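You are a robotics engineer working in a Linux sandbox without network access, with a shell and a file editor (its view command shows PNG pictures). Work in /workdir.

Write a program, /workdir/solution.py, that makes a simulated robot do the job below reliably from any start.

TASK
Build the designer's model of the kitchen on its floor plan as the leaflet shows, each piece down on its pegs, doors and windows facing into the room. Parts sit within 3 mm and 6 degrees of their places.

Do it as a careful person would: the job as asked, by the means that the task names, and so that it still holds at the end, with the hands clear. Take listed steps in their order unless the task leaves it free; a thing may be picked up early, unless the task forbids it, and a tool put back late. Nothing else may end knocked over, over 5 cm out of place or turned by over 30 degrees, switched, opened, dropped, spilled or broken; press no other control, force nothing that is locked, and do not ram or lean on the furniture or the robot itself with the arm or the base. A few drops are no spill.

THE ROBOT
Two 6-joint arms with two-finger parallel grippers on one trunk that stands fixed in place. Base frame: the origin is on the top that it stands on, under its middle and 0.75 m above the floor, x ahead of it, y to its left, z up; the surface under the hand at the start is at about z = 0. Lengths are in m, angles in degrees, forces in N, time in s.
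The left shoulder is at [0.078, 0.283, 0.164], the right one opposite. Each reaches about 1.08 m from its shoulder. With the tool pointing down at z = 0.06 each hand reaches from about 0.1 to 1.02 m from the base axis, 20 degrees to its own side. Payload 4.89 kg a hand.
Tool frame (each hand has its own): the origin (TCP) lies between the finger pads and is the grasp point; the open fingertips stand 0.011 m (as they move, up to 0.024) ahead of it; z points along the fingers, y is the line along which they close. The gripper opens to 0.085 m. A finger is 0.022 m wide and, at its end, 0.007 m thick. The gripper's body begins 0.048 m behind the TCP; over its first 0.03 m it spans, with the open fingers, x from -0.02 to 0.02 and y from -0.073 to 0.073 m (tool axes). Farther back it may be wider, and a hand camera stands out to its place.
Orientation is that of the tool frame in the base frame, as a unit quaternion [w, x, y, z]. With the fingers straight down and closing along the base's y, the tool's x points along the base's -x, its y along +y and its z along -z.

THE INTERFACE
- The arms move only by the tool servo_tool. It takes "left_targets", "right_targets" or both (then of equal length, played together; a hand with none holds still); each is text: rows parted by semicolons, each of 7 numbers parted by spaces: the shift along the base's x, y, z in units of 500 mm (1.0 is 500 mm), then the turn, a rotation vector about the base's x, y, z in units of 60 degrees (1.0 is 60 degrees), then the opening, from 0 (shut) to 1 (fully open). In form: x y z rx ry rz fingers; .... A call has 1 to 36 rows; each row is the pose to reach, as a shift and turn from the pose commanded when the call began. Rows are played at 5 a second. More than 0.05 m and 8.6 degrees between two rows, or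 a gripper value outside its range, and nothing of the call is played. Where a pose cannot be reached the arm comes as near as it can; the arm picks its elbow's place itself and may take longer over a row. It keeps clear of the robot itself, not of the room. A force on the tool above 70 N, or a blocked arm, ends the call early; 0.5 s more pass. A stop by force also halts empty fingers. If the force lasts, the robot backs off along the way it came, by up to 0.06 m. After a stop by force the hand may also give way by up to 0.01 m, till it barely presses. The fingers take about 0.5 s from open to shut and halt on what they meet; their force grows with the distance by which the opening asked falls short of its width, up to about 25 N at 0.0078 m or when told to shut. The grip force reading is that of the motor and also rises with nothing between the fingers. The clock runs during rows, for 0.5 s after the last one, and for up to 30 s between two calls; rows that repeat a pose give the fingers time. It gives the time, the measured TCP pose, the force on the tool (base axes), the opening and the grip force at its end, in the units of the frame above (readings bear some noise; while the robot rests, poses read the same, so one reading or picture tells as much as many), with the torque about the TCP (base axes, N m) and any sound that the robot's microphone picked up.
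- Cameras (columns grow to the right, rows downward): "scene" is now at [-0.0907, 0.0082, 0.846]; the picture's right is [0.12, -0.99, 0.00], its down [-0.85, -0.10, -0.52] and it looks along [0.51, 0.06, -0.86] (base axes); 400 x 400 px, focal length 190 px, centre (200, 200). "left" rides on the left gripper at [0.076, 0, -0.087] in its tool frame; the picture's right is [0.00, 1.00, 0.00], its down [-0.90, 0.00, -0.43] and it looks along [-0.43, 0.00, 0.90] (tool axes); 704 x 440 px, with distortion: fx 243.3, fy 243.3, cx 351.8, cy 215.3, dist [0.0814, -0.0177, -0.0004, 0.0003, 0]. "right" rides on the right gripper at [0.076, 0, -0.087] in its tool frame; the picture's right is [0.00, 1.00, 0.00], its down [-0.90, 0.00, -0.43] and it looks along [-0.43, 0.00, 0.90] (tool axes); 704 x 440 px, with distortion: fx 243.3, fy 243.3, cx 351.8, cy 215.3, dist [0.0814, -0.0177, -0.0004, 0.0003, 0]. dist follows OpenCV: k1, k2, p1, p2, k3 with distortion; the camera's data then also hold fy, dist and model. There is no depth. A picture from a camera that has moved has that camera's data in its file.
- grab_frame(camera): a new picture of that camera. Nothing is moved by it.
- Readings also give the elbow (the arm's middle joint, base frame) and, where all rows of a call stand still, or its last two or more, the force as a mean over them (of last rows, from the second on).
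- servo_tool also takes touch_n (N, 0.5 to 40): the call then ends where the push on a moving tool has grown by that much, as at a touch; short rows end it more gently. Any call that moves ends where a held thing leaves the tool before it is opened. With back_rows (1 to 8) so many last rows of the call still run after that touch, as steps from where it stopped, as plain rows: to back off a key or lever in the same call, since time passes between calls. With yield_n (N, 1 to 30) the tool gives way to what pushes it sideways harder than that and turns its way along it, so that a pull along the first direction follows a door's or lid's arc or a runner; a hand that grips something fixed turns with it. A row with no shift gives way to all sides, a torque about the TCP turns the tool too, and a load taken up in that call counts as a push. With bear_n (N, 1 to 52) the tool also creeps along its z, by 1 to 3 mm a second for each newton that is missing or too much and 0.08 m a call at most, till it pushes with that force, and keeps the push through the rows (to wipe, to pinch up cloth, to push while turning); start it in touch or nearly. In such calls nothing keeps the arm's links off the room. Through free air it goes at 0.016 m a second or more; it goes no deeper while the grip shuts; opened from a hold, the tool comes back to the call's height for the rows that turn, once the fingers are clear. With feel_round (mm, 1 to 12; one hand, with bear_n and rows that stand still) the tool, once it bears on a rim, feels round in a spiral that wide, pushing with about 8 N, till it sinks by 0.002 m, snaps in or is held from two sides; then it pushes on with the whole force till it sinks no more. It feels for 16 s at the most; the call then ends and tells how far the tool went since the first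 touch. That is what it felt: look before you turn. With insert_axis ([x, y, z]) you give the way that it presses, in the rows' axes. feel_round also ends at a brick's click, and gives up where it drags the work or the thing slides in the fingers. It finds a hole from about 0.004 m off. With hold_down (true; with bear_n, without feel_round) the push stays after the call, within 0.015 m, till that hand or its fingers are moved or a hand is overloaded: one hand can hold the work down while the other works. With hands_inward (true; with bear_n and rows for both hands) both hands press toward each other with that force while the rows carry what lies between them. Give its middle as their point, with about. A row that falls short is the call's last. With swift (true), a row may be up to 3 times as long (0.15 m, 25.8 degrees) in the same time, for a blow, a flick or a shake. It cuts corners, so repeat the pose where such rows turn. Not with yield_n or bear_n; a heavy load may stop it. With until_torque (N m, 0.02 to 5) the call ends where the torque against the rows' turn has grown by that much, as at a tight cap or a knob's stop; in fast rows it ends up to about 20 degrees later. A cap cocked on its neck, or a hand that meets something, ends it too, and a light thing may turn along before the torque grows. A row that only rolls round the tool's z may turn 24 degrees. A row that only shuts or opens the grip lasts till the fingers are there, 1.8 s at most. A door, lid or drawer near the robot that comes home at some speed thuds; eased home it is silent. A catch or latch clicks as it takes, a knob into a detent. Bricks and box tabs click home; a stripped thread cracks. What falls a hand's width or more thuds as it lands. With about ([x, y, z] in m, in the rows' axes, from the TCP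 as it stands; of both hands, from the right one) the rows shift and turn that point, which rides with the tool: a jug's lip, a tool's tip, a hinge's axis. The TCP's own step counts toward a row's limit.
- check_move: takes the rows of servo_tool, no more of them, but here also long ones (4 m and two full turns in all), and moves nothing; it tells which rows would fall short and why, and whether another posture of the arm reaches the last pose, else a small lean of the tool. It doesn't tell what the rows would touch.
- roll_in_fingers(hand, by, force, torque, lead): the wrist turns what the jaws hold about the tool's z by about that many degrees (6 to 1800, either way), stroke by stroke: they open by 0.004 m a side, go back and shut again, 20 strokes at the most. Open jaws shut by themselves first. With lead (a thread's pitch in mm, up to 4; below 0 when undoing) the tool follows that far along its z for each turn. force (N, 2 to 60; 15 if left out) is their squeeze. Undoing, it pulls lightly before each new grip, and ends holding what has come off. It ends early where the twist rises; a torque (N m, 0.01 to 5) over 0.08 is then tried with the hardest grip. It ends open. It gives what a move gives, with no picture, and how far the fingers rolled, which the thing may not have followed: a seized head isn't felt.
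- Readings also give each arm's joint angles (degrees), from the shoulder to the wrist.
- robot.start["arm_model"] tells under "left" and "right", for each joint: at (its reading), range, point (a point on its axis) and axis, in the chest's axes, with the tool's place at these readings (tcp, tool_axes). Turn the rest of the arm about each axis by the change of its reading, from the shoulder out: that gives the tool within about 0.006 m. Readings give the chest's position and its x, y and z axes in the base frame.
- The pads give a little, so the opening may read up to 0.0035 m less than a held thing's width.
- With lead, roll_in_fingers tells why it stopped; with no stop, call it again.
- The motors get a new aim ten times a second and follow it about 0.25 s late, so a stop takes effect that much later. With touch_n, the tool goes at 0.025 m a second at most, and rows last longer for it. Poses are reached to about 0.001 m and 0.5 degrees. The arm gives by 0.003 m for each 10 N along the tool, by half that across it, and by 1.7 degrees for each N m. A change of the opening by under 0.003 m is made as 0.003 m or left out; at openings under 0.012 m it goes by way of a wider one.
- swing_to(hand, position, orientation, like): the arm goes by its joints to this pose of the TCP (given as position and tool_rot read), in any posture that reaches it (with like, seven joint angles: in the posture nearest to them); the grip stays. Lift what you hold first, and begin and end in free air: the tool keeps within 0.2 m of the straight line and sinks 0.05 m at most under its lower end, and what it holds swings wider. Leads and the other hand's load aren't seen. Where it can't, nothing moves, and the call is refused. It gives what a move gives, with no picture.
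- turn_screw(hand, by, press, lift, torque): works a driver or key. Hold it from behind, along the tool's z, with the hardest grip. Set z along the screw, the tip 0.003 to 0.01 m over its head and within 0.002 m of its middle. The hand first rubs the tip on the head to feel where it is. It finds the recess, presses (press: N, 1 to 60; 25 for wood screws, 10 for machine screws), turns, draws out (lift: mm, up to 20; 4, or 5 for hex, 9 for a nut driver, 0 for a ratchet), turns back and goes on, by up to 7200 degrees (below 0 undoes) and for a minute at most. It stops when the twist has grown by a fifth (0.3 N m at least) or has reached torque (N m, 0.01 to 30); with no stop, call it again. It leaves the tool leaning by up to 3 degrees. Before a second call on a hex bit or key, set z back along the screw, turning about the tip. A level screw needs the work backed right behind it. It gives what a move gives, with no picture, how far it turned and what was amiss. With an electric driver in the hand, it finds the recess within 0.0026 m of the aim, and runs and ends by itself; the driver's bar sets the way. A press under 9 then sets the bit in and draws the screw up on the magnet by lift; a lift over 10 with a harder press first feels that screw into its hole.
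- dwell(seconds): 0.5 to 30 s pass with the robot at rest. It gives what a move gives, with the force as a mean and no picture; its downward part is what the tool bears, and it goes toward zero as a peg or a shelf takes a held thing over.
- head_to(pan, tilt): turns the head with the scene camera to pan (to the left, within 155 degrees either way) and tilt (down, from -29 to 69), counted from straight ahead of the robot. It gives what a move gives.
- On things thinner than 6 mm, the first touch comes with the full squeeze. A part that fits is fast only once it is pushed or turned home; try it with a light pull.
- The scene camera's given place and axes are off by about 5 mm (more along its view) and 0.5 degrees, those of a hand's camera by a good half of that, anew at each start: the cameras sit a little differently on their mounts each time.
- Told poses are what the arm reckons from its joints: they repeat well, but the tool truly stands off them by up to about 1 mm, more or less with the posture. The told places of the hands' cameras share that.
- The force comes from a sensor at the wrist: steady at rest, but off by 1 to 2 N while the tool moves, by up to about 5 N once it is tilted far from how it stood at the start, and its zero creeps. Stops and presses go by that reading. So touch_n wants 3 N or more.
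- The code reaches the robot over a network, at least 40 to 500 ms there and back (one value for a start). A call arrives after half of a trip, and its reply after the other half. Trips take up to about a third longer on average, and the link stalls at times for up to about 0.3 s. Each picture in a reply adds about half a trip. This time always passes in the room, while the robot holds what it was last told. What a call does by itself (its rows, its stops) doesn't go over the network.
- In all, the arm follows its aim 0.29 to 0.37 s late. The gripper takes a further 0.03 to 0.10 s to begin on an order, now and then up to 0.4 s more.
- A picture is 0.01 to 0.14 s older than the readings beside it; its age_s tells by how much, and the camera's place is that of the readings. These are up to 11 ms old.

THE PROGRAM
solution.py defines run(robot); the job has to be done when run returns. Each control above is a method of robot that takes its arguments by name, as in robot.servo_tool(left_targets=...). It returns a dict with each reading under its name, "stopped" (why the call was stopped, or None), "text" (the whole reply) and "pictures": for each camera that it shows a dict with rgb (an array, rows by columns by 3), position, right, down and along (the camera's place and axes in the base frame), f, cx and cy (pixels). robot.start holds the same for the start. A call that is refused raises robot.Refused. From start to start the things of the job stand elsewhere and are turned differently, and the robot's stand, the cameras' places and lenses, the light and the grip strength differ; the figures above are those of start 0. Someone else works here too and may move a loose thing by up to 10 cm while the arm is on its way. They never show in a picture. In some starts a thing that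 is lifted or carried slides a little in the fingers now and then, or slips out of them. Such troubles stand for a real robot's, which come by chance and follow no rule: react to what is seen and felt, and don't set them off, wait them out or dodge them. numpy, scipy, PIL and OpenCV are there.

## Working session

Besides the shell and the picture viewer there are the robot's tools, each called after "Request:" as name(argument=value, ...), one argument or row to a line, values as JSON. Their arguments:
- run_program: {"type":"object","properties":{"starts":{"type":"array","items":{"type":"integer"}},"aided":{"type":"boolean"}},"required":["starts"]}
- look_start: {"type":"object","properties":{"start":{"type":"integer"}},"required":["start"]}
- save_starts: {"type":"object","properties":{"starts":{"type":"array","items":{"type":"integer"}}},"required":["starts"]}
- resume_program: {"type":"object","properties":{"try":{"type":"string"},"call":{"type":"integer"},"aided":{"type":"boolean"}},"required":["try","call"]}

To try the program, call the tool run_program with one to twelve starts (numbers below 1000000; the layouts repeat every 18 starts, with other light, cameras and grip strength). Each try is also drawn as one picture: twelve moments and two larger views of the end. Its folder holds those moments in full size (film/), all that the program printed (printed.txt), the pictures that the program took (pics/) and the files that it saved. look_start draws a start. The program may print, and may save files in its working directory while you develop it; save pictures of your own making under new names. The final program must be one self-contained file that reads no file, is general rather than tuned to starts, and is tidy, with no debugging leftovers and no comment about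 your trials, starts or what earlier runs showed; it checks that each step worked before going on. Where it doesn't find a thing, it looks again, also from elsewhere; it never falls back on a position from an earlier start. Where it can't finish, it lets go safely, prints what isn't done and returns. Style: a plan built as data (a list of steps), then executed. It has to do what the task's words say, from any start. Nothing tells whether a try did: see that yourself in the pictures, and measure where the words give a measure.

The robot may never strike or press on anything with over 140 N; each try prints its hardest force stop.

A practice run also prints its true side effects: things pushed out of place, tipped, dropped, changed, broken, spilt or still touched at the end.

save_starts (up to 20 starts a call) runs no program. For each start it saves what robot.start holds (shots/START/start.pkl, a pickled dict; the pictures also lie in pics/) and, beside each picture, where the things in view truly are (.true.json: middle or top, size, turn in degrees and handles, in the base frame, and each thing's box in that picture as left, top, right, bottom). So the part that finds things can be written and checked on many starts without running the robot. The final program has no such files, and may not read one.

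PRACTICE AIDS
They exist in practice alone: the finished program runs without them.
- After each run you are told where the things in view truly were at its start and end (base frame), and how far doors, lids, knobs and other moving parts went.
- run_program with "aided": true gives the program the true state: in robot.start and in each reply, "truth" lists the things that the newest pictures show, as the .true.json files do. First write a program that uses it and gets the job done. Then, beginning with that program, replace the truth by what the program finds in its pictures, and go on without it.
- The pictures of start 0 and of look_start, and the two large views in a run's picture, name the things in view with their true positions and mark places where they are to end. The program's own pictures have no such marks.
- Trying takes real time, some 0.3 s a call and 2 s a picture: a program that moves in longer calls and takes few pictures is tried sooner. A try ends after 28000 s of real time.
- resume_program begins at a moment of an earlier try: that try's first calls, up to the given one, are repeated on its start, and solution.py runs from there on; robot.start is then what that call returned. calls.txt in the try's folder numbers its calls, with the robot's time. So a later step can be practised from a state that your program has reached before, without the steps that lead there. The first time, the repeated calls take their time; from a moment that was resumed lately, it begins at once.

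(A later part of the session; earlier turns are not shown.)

```bash
cd /workdir; sed -n 150,400p alltruth.txt; cut -c4-21 alltruth.txt | sort | uniq -c
```

```text
   pantry             [0.634, -0.202, 0.066] [0.027, 0.033, 0.131] -104.0 0 [0.0, 0.131] []
   pedal bin          [0.428, -0.329, 0.012] [0.016, 0.016, 0.023] 112.0 0 [0.0, 0.023] []
   sink counter       [0.394, 0.324, 0.012] [0.034, 0.135, 0.024] 174.0 0 [0.0, 0.024] []
   sink unit          [0.461, 0.334, 0.024] [0.032, 0.133, 0.047] -178.0 0 [0.0, 0.047] []
--- 9 16
   arch               [0.402, 0.487, 0.078] [0.116, 0.012, 0.14] 4.0 0 [0.008, 0.148] []
   beadboard niche    [0.333, -0.187, 0.017] [0.079, 0.018, 0.033] 37.0 0 [0.0, 0.033] []
   china cupboard     [0.136, -0.163, 0.024] [0.079, 0.022, 0.047] -1.0 0 [0.0, 0.047] []
   crown molding      [0.23, -0.27, 0.006] [0.136, 0.033, 0.012] -99.0 0 [0.0, 0.012] []
   drawer chest       [0.126, -0.259, 0.028] [0.079, 0.033, 0.056] -2.0 0 [0.0, 0.056] []
   floor              [0.337, 0.04, 0.013] [0.356, 0.262, 0.026] -90.0 0 [0.0, 0.026] []
   fridge             [0.542, 0.356, 0.052] [0.05, 0.042, 0.104] 69.0 0 [0.0, 0.104] []
   fridge cupboard    [0.668, 0.332, 0.016] [0.05, 0.042, 0.032] -63.0 0 [0.0, 0.032] []
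   hutch wall         [0.399, 0.537, 0.078] [0.224, 0.012, 0.14] 4.0 0 [0.008, 0.148] []
   island base        [0.327, 0.353, 0.025] [0.048, 0.118, 0.049] 171.0 0 [0.0, 0.049] []
   island top         [0.229, 0.345, 0.005] [0.055, 0.126, 0.01] -13.0 0 [0.0, 0.01] []
   pantry             [0.444, -0.295, 0.066] [0.027, 0.033, 0.131] -132.0 0 [0.0, 0.131] []
   pantry             [0.465, -0.184, 0.066] [0.027, 0.033, 0.131] -122.0 0 [0.0, 0.131] []
   patio door wall    [0.299, -0.39, 0.071] [0.012, 0.236, 0.125] -86.0 0 [0.008, 0.133] []
   sink counter       [0.412, 0.307, 0.012] [0.034, 0.135, 0.024] 175.0 0 [0.0, 0.024] []
   sink unit          [0.474, 0.325, 0.024] [0.032, 0.133, 0.047] -174.0 0 [0.0, 0.047] []
--- 10 16
   arch               [0.343, 0.358, 0.078] [0.116, 0.012, 0.14] -7.0 0 [0.008, 0.148] []
   beadboard niche    [0.52, -0.499, 0.017] [0.079, 0.018, 0.033] -130.0 0 [0.0, 0.033] []
   china cupboard     [0.421, -0.359, 0.024] [0.079, 0.022, 0.047] -108.0 0 [0.0, 0.047] []
   crown molding      [0.225, -0.345, 0.006] [0.136, 0.033, 0.012] -91.0 0 [0.0, 0.012] []
   drawer chest       [0.299, -0.329, 0.028] [0.079, 0.033, 0.056] 1.0 0 [0.0, 0.056] []
   floor              [0.353, -0.059, 0.013] [0.356, 0.262, 0.026] -85.0 0 [0.0, 0.026] []
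   fridge             [0.535, 0.263, 0.052] [0.05, 0.042, 0.104] 42.0 0 [0.0, 0.104] []
   fridge cupboard    [0.655, 0.26, 0.016] [0.05, 0.042, 0.032] 28.0 0 [0.0, 0.032] []
   hutch wall         [0.349, 0.408, 0.078] [0.224, 0.012, 0.14] -7.0 0 [0.008, 0.148] []
   island base        [0.334, 0.232, 0.025] [0.048, 0.118, 0.049] 180.0 0 [0.0, 0.049] []
   island top         [0.242, 0.239, 0.005] [0.055, 0.126, 0.01] -4.0 0 [0.0, 0.01] []
   pantry             [0.178, -0.314, 0.066] [0.027, 0.033, 0.131] 2.0 0 [0.0, 0.131] []
   pantry             [0.476, -0.391, 0.066] [0.027, 0.033, 0.131] 11.0 0 [0.0, 0.131] []
   patio door wall    [0.332, -0.485, 0.071] [0.012, 0.236, 0.125] -91.0 0 [0.008, 0.133] []
   sink counter       [0.399, 0.243, 0.012] [0.034, 0.135, 0.024] 178.0 0 [0.0, 0.024] []
   sink unit          [0.459, 0.226, 0.024] [0.032, 0.133, 0.047] 174.0 0 [0.0, 0.047] []
--- 11 16
   arch               [0.308, 0.368, 0.078] [0.116, 0.012, 0.14] 4.0 0 [0.008, 0.148] []
   beadboard niche    [0.243, -0.317, 0.017] [0.079, 0.018, 0.033] -90.0 0 [0.0, 0.033] []
   china cupboard     [0.307, -0.332, 0.024] [0.079, 0.022, 0.047] -76.0 0 [0.0, 0.047] []
   crown molding      [-0.04, -0.299, 0.006] [0.136, 0.033, 0.012] -22.0 0 [0.0, 0.012] []
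   drawer chest       [0.191, -0.321, 0.028] [0.079, 0.033, 0.056] -88.0 0 [0.0, 0.056] []
   floor              [0.263, -0.071, 0.013] [0.356, 0.262, 0.026] -93.0 0 [0.0, 0.026] []
   fridge             [0.502, 0.301, 0.052] [0.05, 0.042, 0.104] -101.0 0 [0.0, 0.104] []
   fridge cupboard    [0.492, 0.206, 0.016] [0.05, 0.042, 0.032] -165.0 0 [0.0, 0.032] []
   hutch wall         [0.305, 0.418, 0.078] [0.224, 0.012, 0.14] 4.0 0 [0.008, 0.148] []
   island base        [0.233, 0.222, 0.025] [0.048, 0.118, 0.049] 180.0 0 [0.0, 0.049] []
   island top         [0.099, 0.264, 0.005] [0.055, 0.126, 0.01] 8.0 0 [0.0, 0.01] []
   pantry             [0.187, -0.408, 0.066] [0.027, 0.033, 0.131] 159.0 0 [0.0, 0.131] []
   pantry             [0.453, -0.437, 0.066] [0.027, 0.033, 0.131] -180.0 0 [0.0, 0.131] []
   patio door wall    [0.315, -0.505, 0.071] [0.012, 0.236, 0.125] -90.0 0 [0.008, 0.133] []
   sink counter       [0.297, 0.221, 0.012] [0.034, 0.135, 0.024] -179.0 0 [0.0, 0.024] []
   sink unit          [0.371, 0.22, 0.024] [0.032, 0.133, 0.047] 172.0 0 [0.0, 0.047] []
--- 12 16
   arch               [0.342, 0.449, 0.078] [0.116, 0.012, 0.14] 3.0 0 [0.008, 0.148] []
   beadboard niche    [0.338, -0.202, 0.017] [0.079, 0.018, 0.033] -69.0 0 [0.0, 0.033] []
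   china cupboard     [0.326, -0.283, 0.024] [0.079, 0.022, 0.047] 177.0 0 [0.0, 0.047] []
   crown molding      [0.199, -0.28, 0.006] [0.136, 0.033, 0.012] 3.0 0 [0.0, 0.012] []
   drawer chest       [0.456, -0.233, 0.028] [0.079, 0.033, 0.056] 49.0 0 [0.0, 0.056] []
   floor              [0.346, 0.054, 0.013] [0.356, 0.262, 0.026] -88.0 0 [0.0, 0.026] []
   fridge             [0.595, 0.313, 0.052] [0.05, 0.042, 0.104] 88.0 0 [0.0, 0.104] []
   fridge cupboard    [0.529, 0.362, 0.016] [0.05, 0.042, 0.032] 5.0 0 [0.0, 0.032] []
   hutch wall         [0.339, 0.499, 0.078] [0.224, 0.012, 0.14] 3.0 0 [0.008, 0.148] []
   island base        [0.332, 0.348, 0.025] [0.048, 0.118, 0.049] -173.0 0 [0.0, 0.049] []
   island top         [0.236, 0.333, 0.005] [0.055, 0.126, 0.01] 2.0 0 [0.0, 0.01] []
   microwave          [0.192, -0.399, 0.009] [0.02, 0.028, 0.017] -136.0 0 [0.0, 0.017] []
   pantry             [0.254, -0.182, 0.066] [0.027, 0.033, 0.131] -88.0 0 [0.0, 0.131] []
   pantry             [0.507, -0.32, 0.066] [0.027, 0.033, 0.131] 78.0 0 [0.0, 0.131] []
   sink counter       [0.395, 0.33, 0.012] [0.034, 0.135, 0.024] -179.0 0 [0.0, 0.024] []
   sink unit          [0.459, 0.325, 0.024] [0.032, 0.133, 0.047] 177.0 0 [0.0, 0.047] []
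--- 13 16
   arch               [0.363, 0.361, 0.078] [0.116, 0.012, 0.14] -11.0 0 [0.008, 0.148] []
   beadboard niche    [0.357, -0.306, 0.017] [0.079, 0.018, 0.033] -84.0 0 [0.0, 0.033] []
   china cupboard     [0.445, -0.305, 0.024] [0.079, 0.022, 0.047] 164.0 0 [0.0, 0.047] []
   drawer chest       [0.29, -0.321, 0.028] [0.079, 0.033, 0.056] -103.0 0 [0.0, 0.056] []
   floor              [0.349, -0.057, 0.013] [0.356, 0.262, 0.026] -89.0 0 [0.0, 0.026] []
   fridge             [0.573, 0.33, 0.052] [0.05, 0.042, 0.104] -55.0 0 [0.0, 0.104] []
   fridge cupboard    [0.558, 0.24, 0.016] [0.05, 0.042, 0.032] 118.0 0 [0.0, 0.032] []
   hutch wall         [0.373, 0.41, 0.078] [0.224, 0.012, 0.14] -11.0 0 [0.008, 0.148] []
   island base        [0.33, 0.244, 0.025] [0.048, 0.118, 0.049] 175.0 0 [0.0, 0.049] []
   island top         [0.167, 0.238, 0.005] [0.055, 0.126, 0.01] 13.0 0 [0.0, 0.01] []
   pantry             [0.323, -0.4, 0.066] [0.027, 0.033, 0.131] 124.0 0 [0.0, 0.131] []
   pantry             [0.668, -0.367, 0.066] [0.027, 0.033, 0.131] 93.0 0 [0.0, 0.131] []
   patio door wall    [0.441, -0.507, 0.071] [0.012, 0.236, 0.125] -96.0 0 [0.008, 0.133] []
   sink counter       [0.399, 0.218, 0.012] [0.034, 0.135, 0.024] 177.0 0 [0.0, 0.024] []
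   sink unit          [0.46, 0.23, 0.024] [0.032, 0.133, 0.047] 179.0 0 [0.0, 0.047] []
   window wall        [0.435, -0.556, 0.063] [0.012, 0.236, 0.11] -96.0 0 [0.008, 0.118] []
--- 14 16
   beadboard niche    [0.604, -0.3, 0.017] [0.079, 0.018, 0.033] -13.0 0 [0.0, 0.033] []
   china cupboard     [0.414, -0.221, 0.024] [0.079, 0.022, 0.047] -102.0 0 [0.0, 0.047] []
   crown molding      [0.223, -0.243, 0.006] [0.136, 0.033, 0.012] 103.0 0 [0.0, 0.012] []
   drawer chest       [0.335, -0.201, 0.028] [0.079, 0.033, 0.056] -33.0 0 [0.0, 0.056] []
   floor              [0.361, 0.057, 0.013] [0.356, 0.262, 0.026] -94.0 0 [0.0, 0.026] []
   fridge             [0.561, 0.416, 0.052] [0.05, 0.042, 0.104] 87.0 0 [0.0, 0.104] []
   fridge cupboard    [0.588, 0.348, 0.016] [0.05, 0.042, 0.032] 177.0 0 [0.0, 0.032] []
   hutch wall         [0.261, 0.509, 0.078] [0.224, 0.012, 0.14] 10.0 0 [0.008, 0.148] []
   island base        [0.32, 0.33, 0.025] [0.048, 0.118, 0.049] -178.0 0 [0.0, 0.049] []
   microwave          [0.439, -0.3, 0.009] [0.02, 0.028, 0.017] 18.0 0 [0.0, 0.017] []
   pantry             [0.155, -0.311, 0.066] [0.027, 0.033, 0.131] 130.0 0 [0.0, 0.131] []
   pantry             [0.619, -0.228, 0.066] [0.027, 0.033, 0.131] -97.0 0 [0.0, 0.131] []
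   patio door wall    [0.372, -0.393, 0.071] [0.012, 0.236, 0.125] -94.0 0 [0.008, 0.133] []
   sink counter       [0.388, 0.334, 0.012] [0.034, 0.135, 0.024] -175.0 0 [0.0, 0.024] []
   sink unit          [0.467, 0.378, 0.024] [0.032, 0.133, 0.047] -173.0 0 [0.0, 0.047] []
   window wall        [0.369, -0.443, 0.063] [0.012, 0.236, 0.11] -94.0 0 [0.008, 0.118] []
--- 15 16
   arch               [0.289, 0.443, 0.078] [0.116, 0.012, 0.14] 0.0 0 [0.008, 0.148] []
   beadboard niche    [0.381, -0.241, 0.017] [0.079, 0.018, 0.033] -6.0 0 [0.0, 0.033] []
   china cupboard     [0.303, -0.25, 0.024] [0.079, 0.022, 0.047] 104.0 0 [0.0, 0.047] []
   crown molding      [0.143, -0.3, 0.006] [0.136, 0.033, 0.012] 7.0 0 [0.0, 0.012] []
   drawer chest       [0.39, -0.489, 0.028] [0.079, 0.033, 0.056] 173.0 0 [0.0, 0.056] []
   floor              [0.357, 0.027, 0.013] [0.356, 0.262, 0.026] -92.0 0 [0.0, 0.026] []
   fridge             [0.557, 0.325, 0.052] [0.05, 0.042, 0.104] 130.0 0 [0.0, 0.104] []
   fridge cupboard    [0.484, 0.454, 0.016] [0.05, 0.042, 0.032] 87.0 0 [0.0, 0.032] []
   hutch wall         [0.289, 0.493, 0.078] [0.224, 0.012, 0.14] 0.0 0 [0.008, 0.148] []
   island base        [0.324, 0.299, 0.025] [0.048, 0.118, 0.049] -175.0 0 [0.0, 0.049] []
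   island top         [0.222, 0.338, 0.005] [0.055, 0.126, 0.01] 0.0 0 [0.0, 0.01] []
   microwave          [0.657, -0.375, 0.009] [0.02, 0.028, 0.017] -51.0 0 [0.0, 0.017] []
   pantry             [0.222, -0.209, 0.066] [0.027, 0.033, 0.131] 169.0 0 [0.0, 0.131] []
   pantry             [0.596, -0.227, 0.066] [0.027, 0.033, 0.131] -94.0 0 [0.0, 0.131] []
   sink counter       [0.39, 0.332, 0.012] [0.034, 0.135, 0.024] -178.0 0 [0.0, 0.024] []
   sink unit          [0.466, 0.326, 0.024] [0.032, 0.133, 0.047] -175.0 0 [0.0, 0.047] []
--- 16 16
   arch               [0.324, 0.457, 0.078] [0.116, 0.012, 0.14] -3.0 0 [0.008, 0.148] []
   beadboard niche    [0.366, -0.204, 0.017] [0.079, 0.018, 0.033] -88.0 0 [0.0, 0.033] []
   china cupboard     [0.405, -0.211, 0.024] [0.079, 0.022, 0.047] -93.0 0 [0.0, 0.047] []
   crown molding      [0.166, -0.199, 0.006] [0.136, 0.033, 0.012] 175.0 0 [0.0, 0.012] []
   drawer chest       [0.026, -0.217, 0.028] [0.079, 0.033, 0.056] 140.0 0 [0.0, 0.056] []
   floor              [0.369, 0.036, 0.013] [0.356, 0.262, 0.026] -91.0 0 [0.0, 0.026] []
   fridge             [0.556, 0.45, 0.052] [0.05, 0.042, 0.104] 107.0 0 [0.0, 0.104] []
   fridge cupboard    [0.641, 0.332, 0.016] [0.05, 0.042, 0.032] -98.0 0 [0.0, 0.032] []
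   hutch wall         [0.326, 0.507, 0.078] [0.224, 0.012, 0.14] -3.0 0 [0.008, 0.148] []
   island base        [0.32, 0.303, 0.025] [0.048, 0.118, 0.049] -179.0 0 [0.0, 0.049] []
   microwave          [0.466, -0.234, 0.009] [0.02, 0.028, 0.017] -20.0 0 [0.0, 0.017] []
   pantry             [0.224, -0.256, 0.066] [0.027, 0.033, 0.131] -69.0 0 [0.0, 0.131] []
   pantry             [0.551, -0.358, 0.066] [0.027, 0.033, 0.131] -49.0 0 [0.0, 0.131] []
   patio door wall    [0.341, -0.37, 0.071] [0.012, 0.236, 0.125] -70.0 0 [0.008, 0.133] []
   sink counter       [0.405, 0.338, 0.012] [0.034, 0.135, 0.024] -180.0 0 [0.0, 0.024] []
   sink unit          [0.472, 0.303, 0.024] [0.032, 0.133, 0.047] -175.0 0 [0.0, 0.047] []
--- 17 16
   arch               [0.343, 0.474, 0.078] [0.116, 0.012, 0.14] -6.0 0 [0.008, 0.148] []
   beadboard niche    [0.376, -0.216, 0.017] [0.079, 0.018, 0.033] -85.0 0 [0.0, 0.033] []
   china cupboard     [0.426, -0.214, 0.024] [0.079, 0.022, 0.047] -95.0 0 [0.0, 0.047] []
   crown molding      [0.144, -0.289, 0.006] [0.136, 0.033, 0.012] -128.0 0 [0.0, 0.012] []
   drawer chest       [0.298, -0.214, 0.028] [0.079, 0.033, 0.056] -76.0 0 [0.0, 0.056] []
   floor              [0.348, 0.037, 0.013] [0.356, 0.262, 0.026] -91.0 0 [0.0, 0.026] []
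   fridge             [0.548, 0.513, 0.052] [0.05, 0.042, 0.104] 14.0 0 [0.0, 0.104] []
   fridge cupboard    [0.538, 0.404, 0.016] [0.05, 0.042, 0.032] -12.0 0 [0.0, 0.032] []
   hutch wall         [0.349, 0.523, 0.078] [0.224, 0.012, 0.14] -6.0 0 [0.008, 0.148] []
   island base        [0.332, 0.361, 0.025] [0.048, 0.118, 0.049] -176.0 0 [0.0, 0.049] []
   island top         [0.207, 0.358, 0.005] [0.055, 0.126, 0.01] -89.0 0 [0.0, 0.01] []
   microwave          [0.231, -0.315, 0.009] [0.02, 0.028, 0.017] 130.0 0 [0.0, 0.017] []
   pantry             [0.406, -0.303, 0.066] [0.027, 0.033, 0.131] -159.0 0 [0.0, 0.131] []
   pantry             [0.585, -0.232, 0.066] [0.027, 0.033, 0.131] 51.0 0 [0.0, 0.131] []
   sink counter       [0.395, 0.33, 0.012] [0.034, 0.135, 0.024] -179.0 0 [0.0, 0.024] []
   sink unit          [0.45, 0.303, 0.024] [0.032, 0.133, 0.047] -179.0 0 [0.0, 0.047] []
      1  0 16
      1  1 16
      1  10 16
      1  11 16
      1  12 16
      1  13 16
      1  14 16
      1  15 16
      1  16 16
      1  17 16
      1  2 16
      1  3 16
      1  4 16
      1  5 16
      1  6 16
      1  7 16
      1  8 16
      1  9 16
     12 arch              
     18 beadboard niche   
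     18 china cupboard    
     17 crown molding     
     18 drawer chest      
     18 floor             
     18 fridge            
     18 fridge cupboard   
     18 hutch wall        
     18 island base       
     13 island top        
     13 microwave         
     35 pantry            
     10 patio door wall   
      6 pedal bin         
     18 sink counter      
     18 sink unit         
      2 window wall       
```

```bash
cd /workdir; python3 -c "
from PIL import Image
W=Image.new('RGB',(6*330,3*260))
for s in range(18):
    im=Image.open(f'shots/{s}/pics/000_scene.png').crop((80,100,330,297)).resize((330,260),Image.LANCZOS)
    W.paste(im,((s%6)*330,(s//6)*260))
W.save('pics/all_scene.png')
im=Image.open(f'shots/2/pics/000_scene.png').crop((80,100,330,297)).resize((1250,985),Image.LANCZOS); im.save('pics/s2.png')
"
```

```text
(no output)
```

View /workdir/pics/all_scene.png

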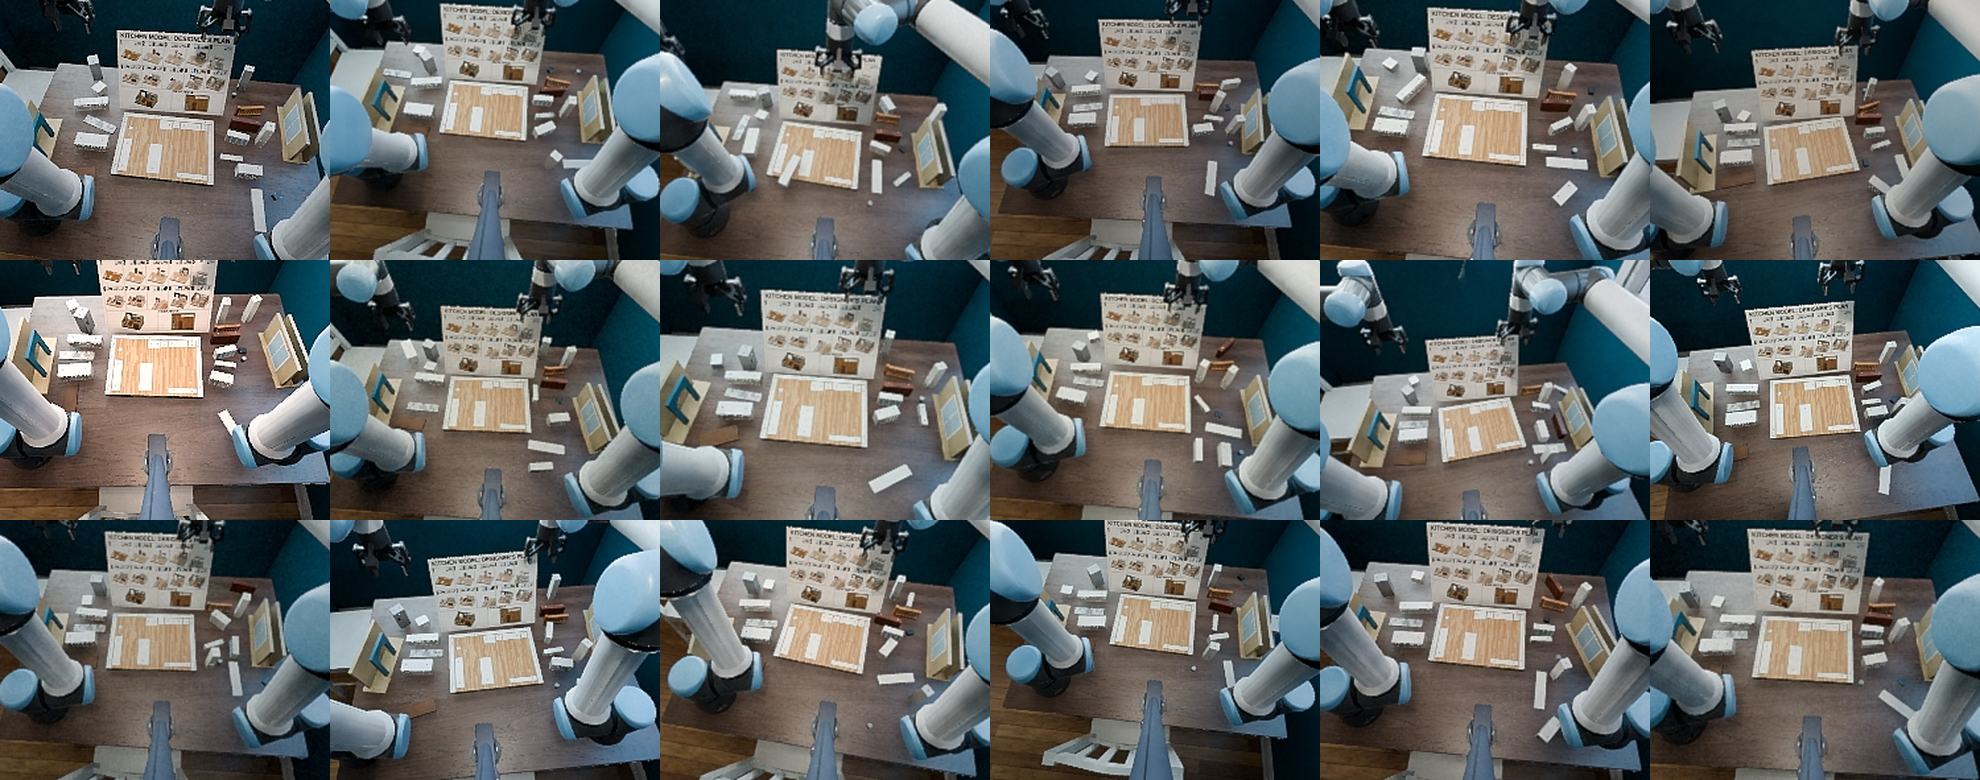

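View /workdir/pics/s2.png

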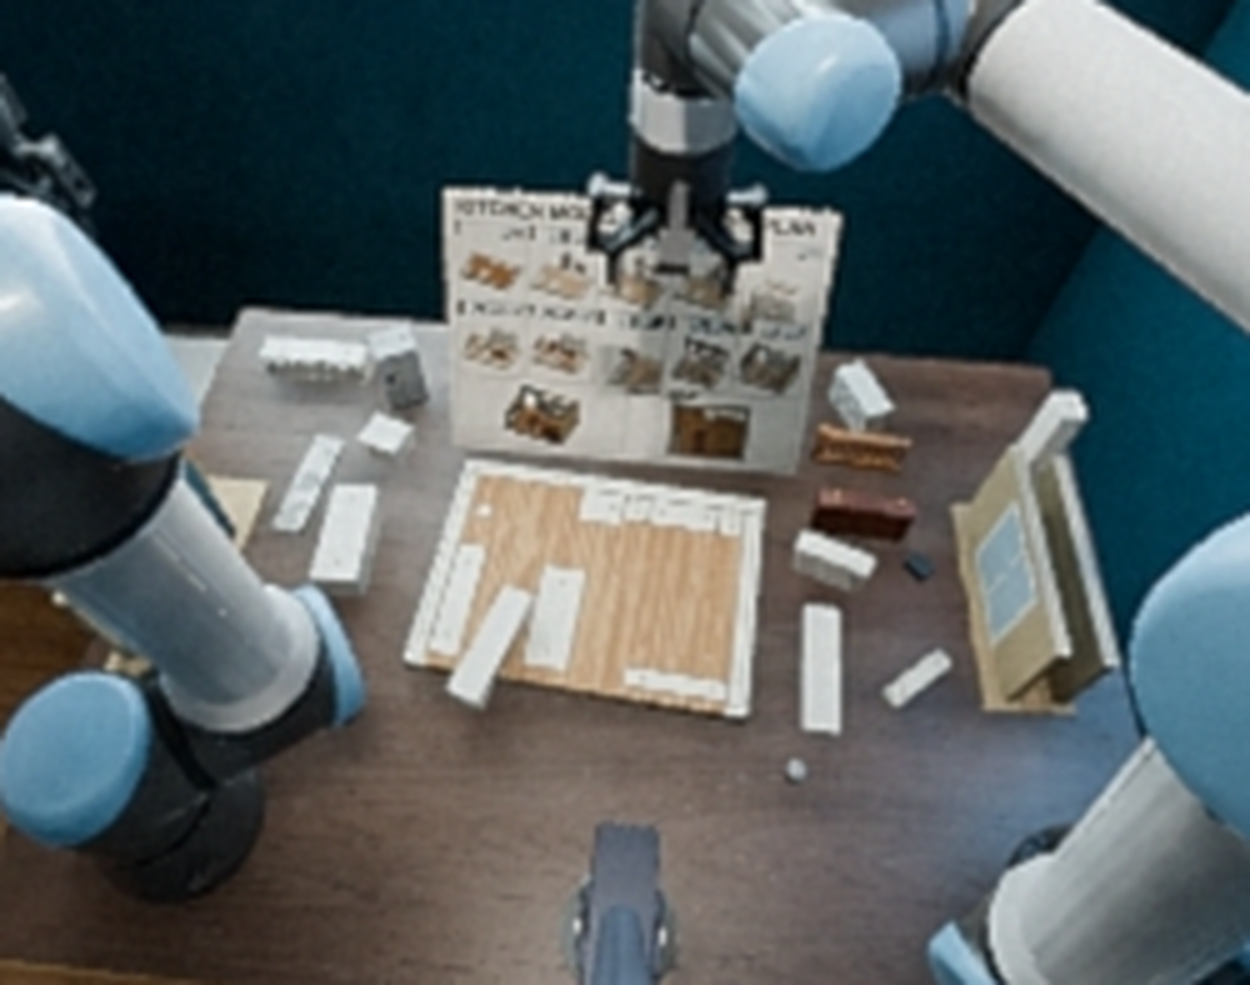

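```bash
mkdir -p /workdir/dev && cd /workdir && cat > dev/util.py <<'EOF'
import numpy as np, cv2, json, pickle
from PIL import Image
def load(path):
    p=json.load(open(path.replace('.png','.json')))
    for k in ('position','right','down','along','dist'):
        if k in p: p[k]=np.array(p[k],float)
    p['rgb']=np.array(Image.open(path).convert('RGB'))
    return p
def K(p): return np.array([[p['f'],0,p['cx']],[0,p.get('fy',p['f']),p['cy']],[0,0,1.]])
def Rm(p):
    R=np.array([p['right'],p['down'],p['along']]); u,s,v=np.linalg.svd(R); return u@v
def ray(p,uv):
    uv=np.array(uv,float).reshape(-1,1,2)
    n=cv2.undistortPoints(uv,K(p),p.get('dist',np.zeros(5))).reshape(-1,2)
    return np.c_[n,np.ones(len(n))]@Rm(p)
def onz(p,uv,z):
    d=ray(p,uv); t=(z-p['position'][2])/d[:,2]; return p['position']+d*t[:,None]
def proj(p,X):
    X=np.array(X,float).reshape(-1,3); c=(X-p['position'])@Rm(p).T
    return cv2.projectPoints(c,np.zeros(3),np.zeros(3),K(p),p.get('dist',np.zeros(5)))[0].reshape(-1,2)
def tri(obs):
    A=np.zeros((3,3));b=np.zeros(3)
    for p,uv in obs:
        d=ray(p,uv)[0]; d/=np.linalg.norm(d); M=np.eye(3)-np.outer(d,d); A+=M;b+=M@p['position']
    return np.linalg.solve(A,b)
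EOF
python3 -c "
import sys; sys.path.insert(0,'dev')
from util import *
r=load('shots/0/pics/000_right.png'); l=load('shots/0/pics/000_left.png'); s=load('shots/0/pics/000_scene.png')
print(onz(r,[(300,126),(578,110)],0.0), onz(l,[(297,133)],0))
Image.fromarray(s['rgb']).crop((80,100,330,297)).resize((1250,985),Image.LANCZOS).save('pics/s0.png')
print(tri([(r,(270,329)),(s,(259.5,126.5))]), tri([(l,(268,332)),(s,(168.5,123))]))
"
```

```text
[[ 0.51946873 -0.17275406  0.        ]
 [ 0.50232367  0.26057578  0.        ]] [[0.50450729 0.25056712 0.        ]]
[ 0.71640501 -0.1827115   0.2372603 ] [0.68432432 0.25374302 0.25297238]
```

View /workdir/pics/s0.png

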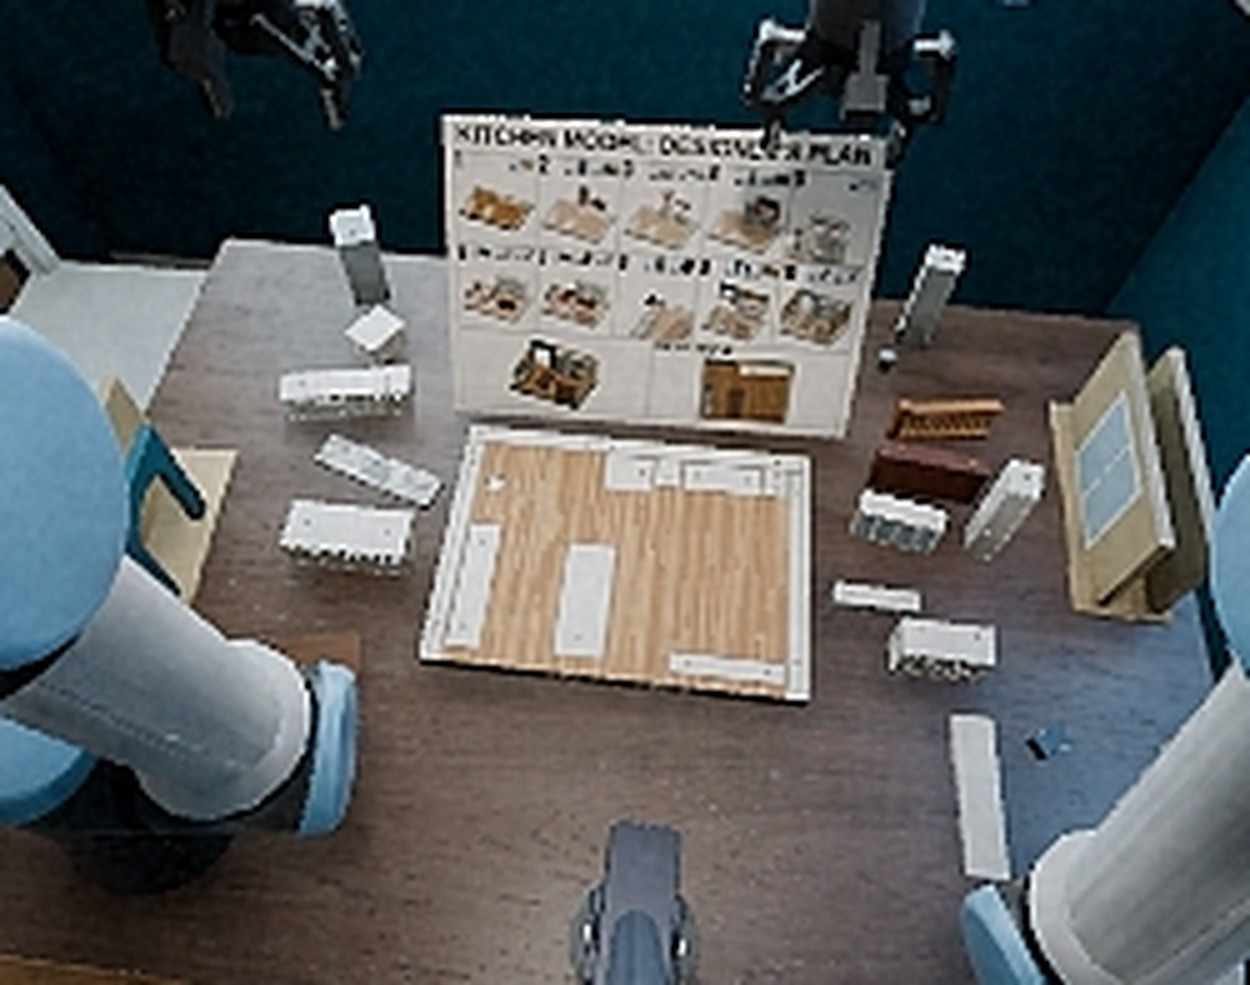

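```bash
cd /workdir && cat > dev/mlib.py <<'EOF'
import numpy as np, time
from scipy.spatial.transform import Rotation as Rot
DOWN=np.array([[-1.,0,0],[0,1,0],[0,0,-1]])
def Rz(a): return Rot.from_euler('z',a,degrees=True).as_matrix()
def Ry(a): return Rot.from_euler('y',a,degrees=True).as_matrix()
def Rx(a): return Rot.from_euler('x',a,degrees=True).as_matrix()
def q2R(q): return Rot.from_quat([q[1],q[2],q[3],q[0]]).as_matrix()
class Arm:
    def __init__(s,robot,side):
        s.r=robot;s.side=side;s.last=robot.start
        s.p=np.array(robot.start[side+'_position']);s.R=q2R(robot.start[side+'_tool_rot']);s.g=min(1,robot.start[side+'_width']/0.085)
    def go(s,p=None,R=None,g=None,step=0.045,hold=0,**kw):
        p=s.p if p is None else np.array(p,float); R=s.R if R is None else R; g=s.g if g is None else g
        while True:
            d=p-s.p; rv=Rot.from_matrix(R@s.R.T).as_rotvec(degrees=True)
            n=max(1,int(np.ceil(max(np.linalg.norm(d)/step,np.linalg.norm(rv)/8.2))))
            m=min(n,36-hold)
            rows=[np.r_[d*k/n/0.5,rv*k/n/60,g] for k in range(1,m+1)]
            rows+=[rows[-1]]*hold
            txt='; '.join(' '.join('%.5f'%v for v in r) for r in rows)
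            s.last=s.r.servo_tool(**{s.side+'_targets':txt},**kw)
            s.p=s.p+d*m/n; s.R=Rot.from_rotvec(rv*m/n,degrees=True).as_matrix()@s.R; s.g=g
            if s.last['stopped']:
                print('STOP',s.last['stopped']); s.p=np.array(s.last[s.side+'_position']); break
            if m==n: break
        return s.last
    def pic(s): return s.r.grab_frame(camera=s.side)['pictures'][s.side]
CAM=np.array([0.076,0,-0.087]); ALONG=np.array([-0.43,0,0.903])
def look_pose(target,dist,tilt,yaw):
    """camera axis is tilt degrees from straight down, heading yaw"""
    R=Rz(yaw)@Ry(-(tilt-25.46))@DOWN
    c=np.array(target)-dist*(R@ALONG)
    return c-R@CAM,R
EOF
cat > dev/ex1.py <<'EOF'
def run(robot):
    L=Arm(robot,'left');A=Arm(robot,'right')
    t=time.time()
    r=L.go([0.45,0.55,0.36]); print(r['text'],list(r['pictures']),time.time()-t)
    for s in (0.78,0.48,0.17):
        ys=(-0.135,-0.05,0.035,0.12,0.205) if s>0.3 else (-0.07,0.15)
        if s==0.48: ys=ys[::-1]
        for y in ys:
            T=np.array([0.512+0.19*s-0.04*y,y,0.245*s])
            p,R=look_pose(T,0.145 if s>0.3 else 0.155,48 if s>0.3 else 40,0)
            r=A.go(p,R,hold=1); print(p,r['right_position'],list(r['pictures']),time.time()-t)
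            if 'right' not in r['pictures']: A.pic()
EOF
cat dev/mlib.py dev/ex1.py > solution.py
```

```text
(no output)
```

Request:
run_program(
  starts=[0],
)

```text
start 0: the program ran to its end; ended at 30 s after 25 calls; force stops 0; side effects: none; picture: runs/003_start0/film.png
truly, at the start (base frame, m): model floor middle [0.346, 0.046, 0.013], turned -89.0 degrees; model drawer chest middle [0.277, -0.251, 0.028], turned -90.0 degrees; model beadboard niche middle [0.324, -0.195, 0.017], turned -90.0 degrees; model china cupboard middle [0.409, -0.217, 0.024], turned -100.0 degrees; model pantry middle [0.671, -0.247, 0.066], turned -13.0 degrees; model pantry middle [0.408, -0.303, 0.066], turned -100.0 degrees; model crown molding middle [0.156, -0.282, 0.006], turned 1.0 degrees; model fridge middle [0.669, 0.388, 0.052], turned -156.0 degrees; model fridge cupboard middle [0.584, 0.354, 0.016], turned 147.0 degrees; model island base middle [0.325, 0.313, 0.025], turned -180.0 degrees; model island top middle [0.194, 0.339, 0.005], turned 15.0 degrees; model sink unit middle [0.498, 0.364, 0.024], turned -168.0 degrees; model sink counter middle [0.414, 0.312, 0.012], turned 162.0 degrees; model microwave middle [0.21, -0.347, 0.009], turned 34.0 degrees; model pedal bin middle [0.624, -0.215, 0.012], turned 128.0 degrees; model hutch wall middle [0.29, 0.526, 0.078], turned 4.0 degrees
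truly, at the end (base frame, m): model floor middle [0.346, 0.046, 0.013], turned -89.0 degrees; model drawer chest middle [0.277, -0.251, 0.028], turned -90.0 degrees; model beadboard niche middle [0.324, -0.195, 0.017], turned -90.0 degrees; model china cupboard middle [0.409, -0.217, 0.024], turned -100.0 degrees; model crown molding middle [0.156, -0.282, 0.006], turned 1.0 degrees; model fridge middle [0.669, 0.388, 0.052], turned -156.0 degrees; model fridge cupboard middle [0.584, 0.354, 0.016], turned 147.0 degrees; model island base middle [0.325, 0.313, 0.025], turned -180.0 degrees; model sink unit middle [0.498, 0.364, 0.024], turned -168.0 degrees; model sink counter middle [0.414, 0.312, 0.012], turned 162.0 degrees; model hutch wall middle [0.29, 0.526, 0.078], turned 4.0 degrees; model arch middle [0.294, 0.476, 0.078], turned 4.0 degrees; model knee wall middle [0.469, -0.247, 0.032], turned -96.0 degrees; model balustrade middle [0.538, -0.267, 0.029], turned -81.0 degrees; leaflet middle [0.647, 0.055, 0.133], turned -84.0 degrees; peg strip middle [0.292, 0.504, 0.007], turned -86.0 degrees
time: 1.9
left_position: [0.4493, 0.5505, 0.3603]
left_tool_rot: [0.002, 0.0, 1.0, -0.003]
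left_contact_force: [0.7, -0.1, -0.4]
left_torque: [0.02, 0.08, 0.0]
left_width: 0.0853
left_gripper_force: 0.0
left_joint angles: [-37.8, -14.1, 0.0, 100.3, 86.2, 89.7, -37.8]
left_elbow: [-0.0181, 0.3511, 0.5758]
right_position: [0.5544, -0.0877, 0.3425]
right_tool_rot: [0.0, 0.001, 1.0, 0.0]
right_contact_force: [0.0, 0.1, 0.3]
right_torque: [-0.01, 0.0, 0.0]
right_width: 0.0853
right_gripper_force: 0.1
right_joint angles: [20.9, 12.0, 0.0, 77.3, 89.3, 90.0, 21.0]
right_elbow: [0.1399, -0.3819, 0.5801]
left joints allow a turn about the tool's z of: [130.0, -210.0]
chest position: [-0.0001, 0.0001, 0.1639]
chest axes: [[1.0, 0.0001, 0.0], [-0.0001, 1.0, 0.0], [0.0, 0.0, 1.0]]
head pan, tilt: [6.8, 58.8] [] 2.3913981914520264
[ 0.66136578 -0.135       0.23691133] [0.6609, -0.1348, 0.2373] [] 4.854808568954468
[ 0.65796578 -0.05        0.23691133] [0.6576, -0.0497, 0.2369] [] 8.92414665222168
[0.65456578 0.035      0.23691133] [0.6547, 0.0356, 0.2371] [] 13.639873743057251
[0.65116578 0.12       0.23691133] [0.6511, 0.1205, 0.237] [] 17.846134901046753
[0.64776578 0.205      0.23691133] [0.6473, 0.2055, 0.2366] [] 21.928833723068237
[0.59076578 0.205      0.16341133] [0.5909, 0.2049, 0.1633] [] 25.88526225090027
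[0.59416578 0.12       0.16341133] [0.5941, 0.1203, 0.1635] [] 29.446167707443237
[0.59756578 0.035      0.16341133] [0.5974, 0.0347, 0.1633] [] 32.23581409454346
[ 0.60096578 -0.05        0.16341133] [0.6011, -0.05, 0.1631] [] 35.007065773010254
[ 0.60436578 -0.135       0.16341133] [0.6043, -0.1354, 0.1635] [] 38.02036118507385
[ 0.54285337 -0.07        0.09526604] [0.5424, -0.0698, 0.0953] [] 41.30478000640869
[0.53405337 0.15       0.09526604] [0.534, 0.1506, 0.0955] [] 45.526816606521606
```

```bash
cd /workdir && ls runs/003_start0 runs/003_start0/pics; cat runs/003_start0/calls.txt | head -8; python3 -c "
from PIL import Image
import glob
fs=sorted(glob.glob('runs/003_start0/pics/*_right.png'))
fs=[f for f in fs if '/000_' not in f]
print(fs)
def c(f): return Image.open(f).rotate(180).crop((232,100,472,340)).resize((720,720),Image.LANCZOS)
top=fs[:5][::-1]; mid=fs[5:10]; bot=fs[10:][::-1]
al=top+mid+bot
for k in range(3):
    W=Image.new('RGB',(1440,1440))
    for i,f in enumerate(al[4*k:4*k+4]): W.paste(c(f),((i%2)*720,(i//2)*720))
    W.save(f'pics/leaf{k}.png')
"
```

```text
runs/003_start0:
calls.txt
film
film.png
pics
printed.txt
solution.py

runs/003_start0/pics:
000_left.json
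000_left.png
000_right.json
000_right.png
000_scene.json
000_scene.png
003_right.json
003_right.png
006_right.json
006_right.png
008_right.json
008_right.png
010_right.json
010_right.png
013_right.json
013_right.png
015_right.json
015_right.png
017_right.json
017_right.png
020_right.json
020_right.png
022_right.json
022_right.png
025_right.json
025_right.png
027_right.json
027_right.png
030_right.json
030_right.png
1 1.9 s servo_tool
2 3.9 s servo_tool
3 4.3 s grab_frame
4 6.2 s servo_tool
5 6.7 s grab_frame
6 8.6 s servo_tool
7 9.0 s grab_frame
8 10.8 s servo_tool
['runs/003_start0/pics/003_right.png', 'runs/003_start0/pics/006_right.png', 'runs/003_start0/pics/008_right.png', 'runs/003_start0/pics/010_right.png', 'runs/003_start0/pics/013_right.png', 'runs/003_start0/pics/015_right.png', 'runs/003_start0/pics/017_right.png', 'runs/003_start0/pics/020_right.png', 'runs/003_start0/pics/022_right.png', 'runs/003_start0/pics/025_right.png', 'runs/003_start0/pics/027_right.png', 'runs/003_start0/pics/030_right.png']
```

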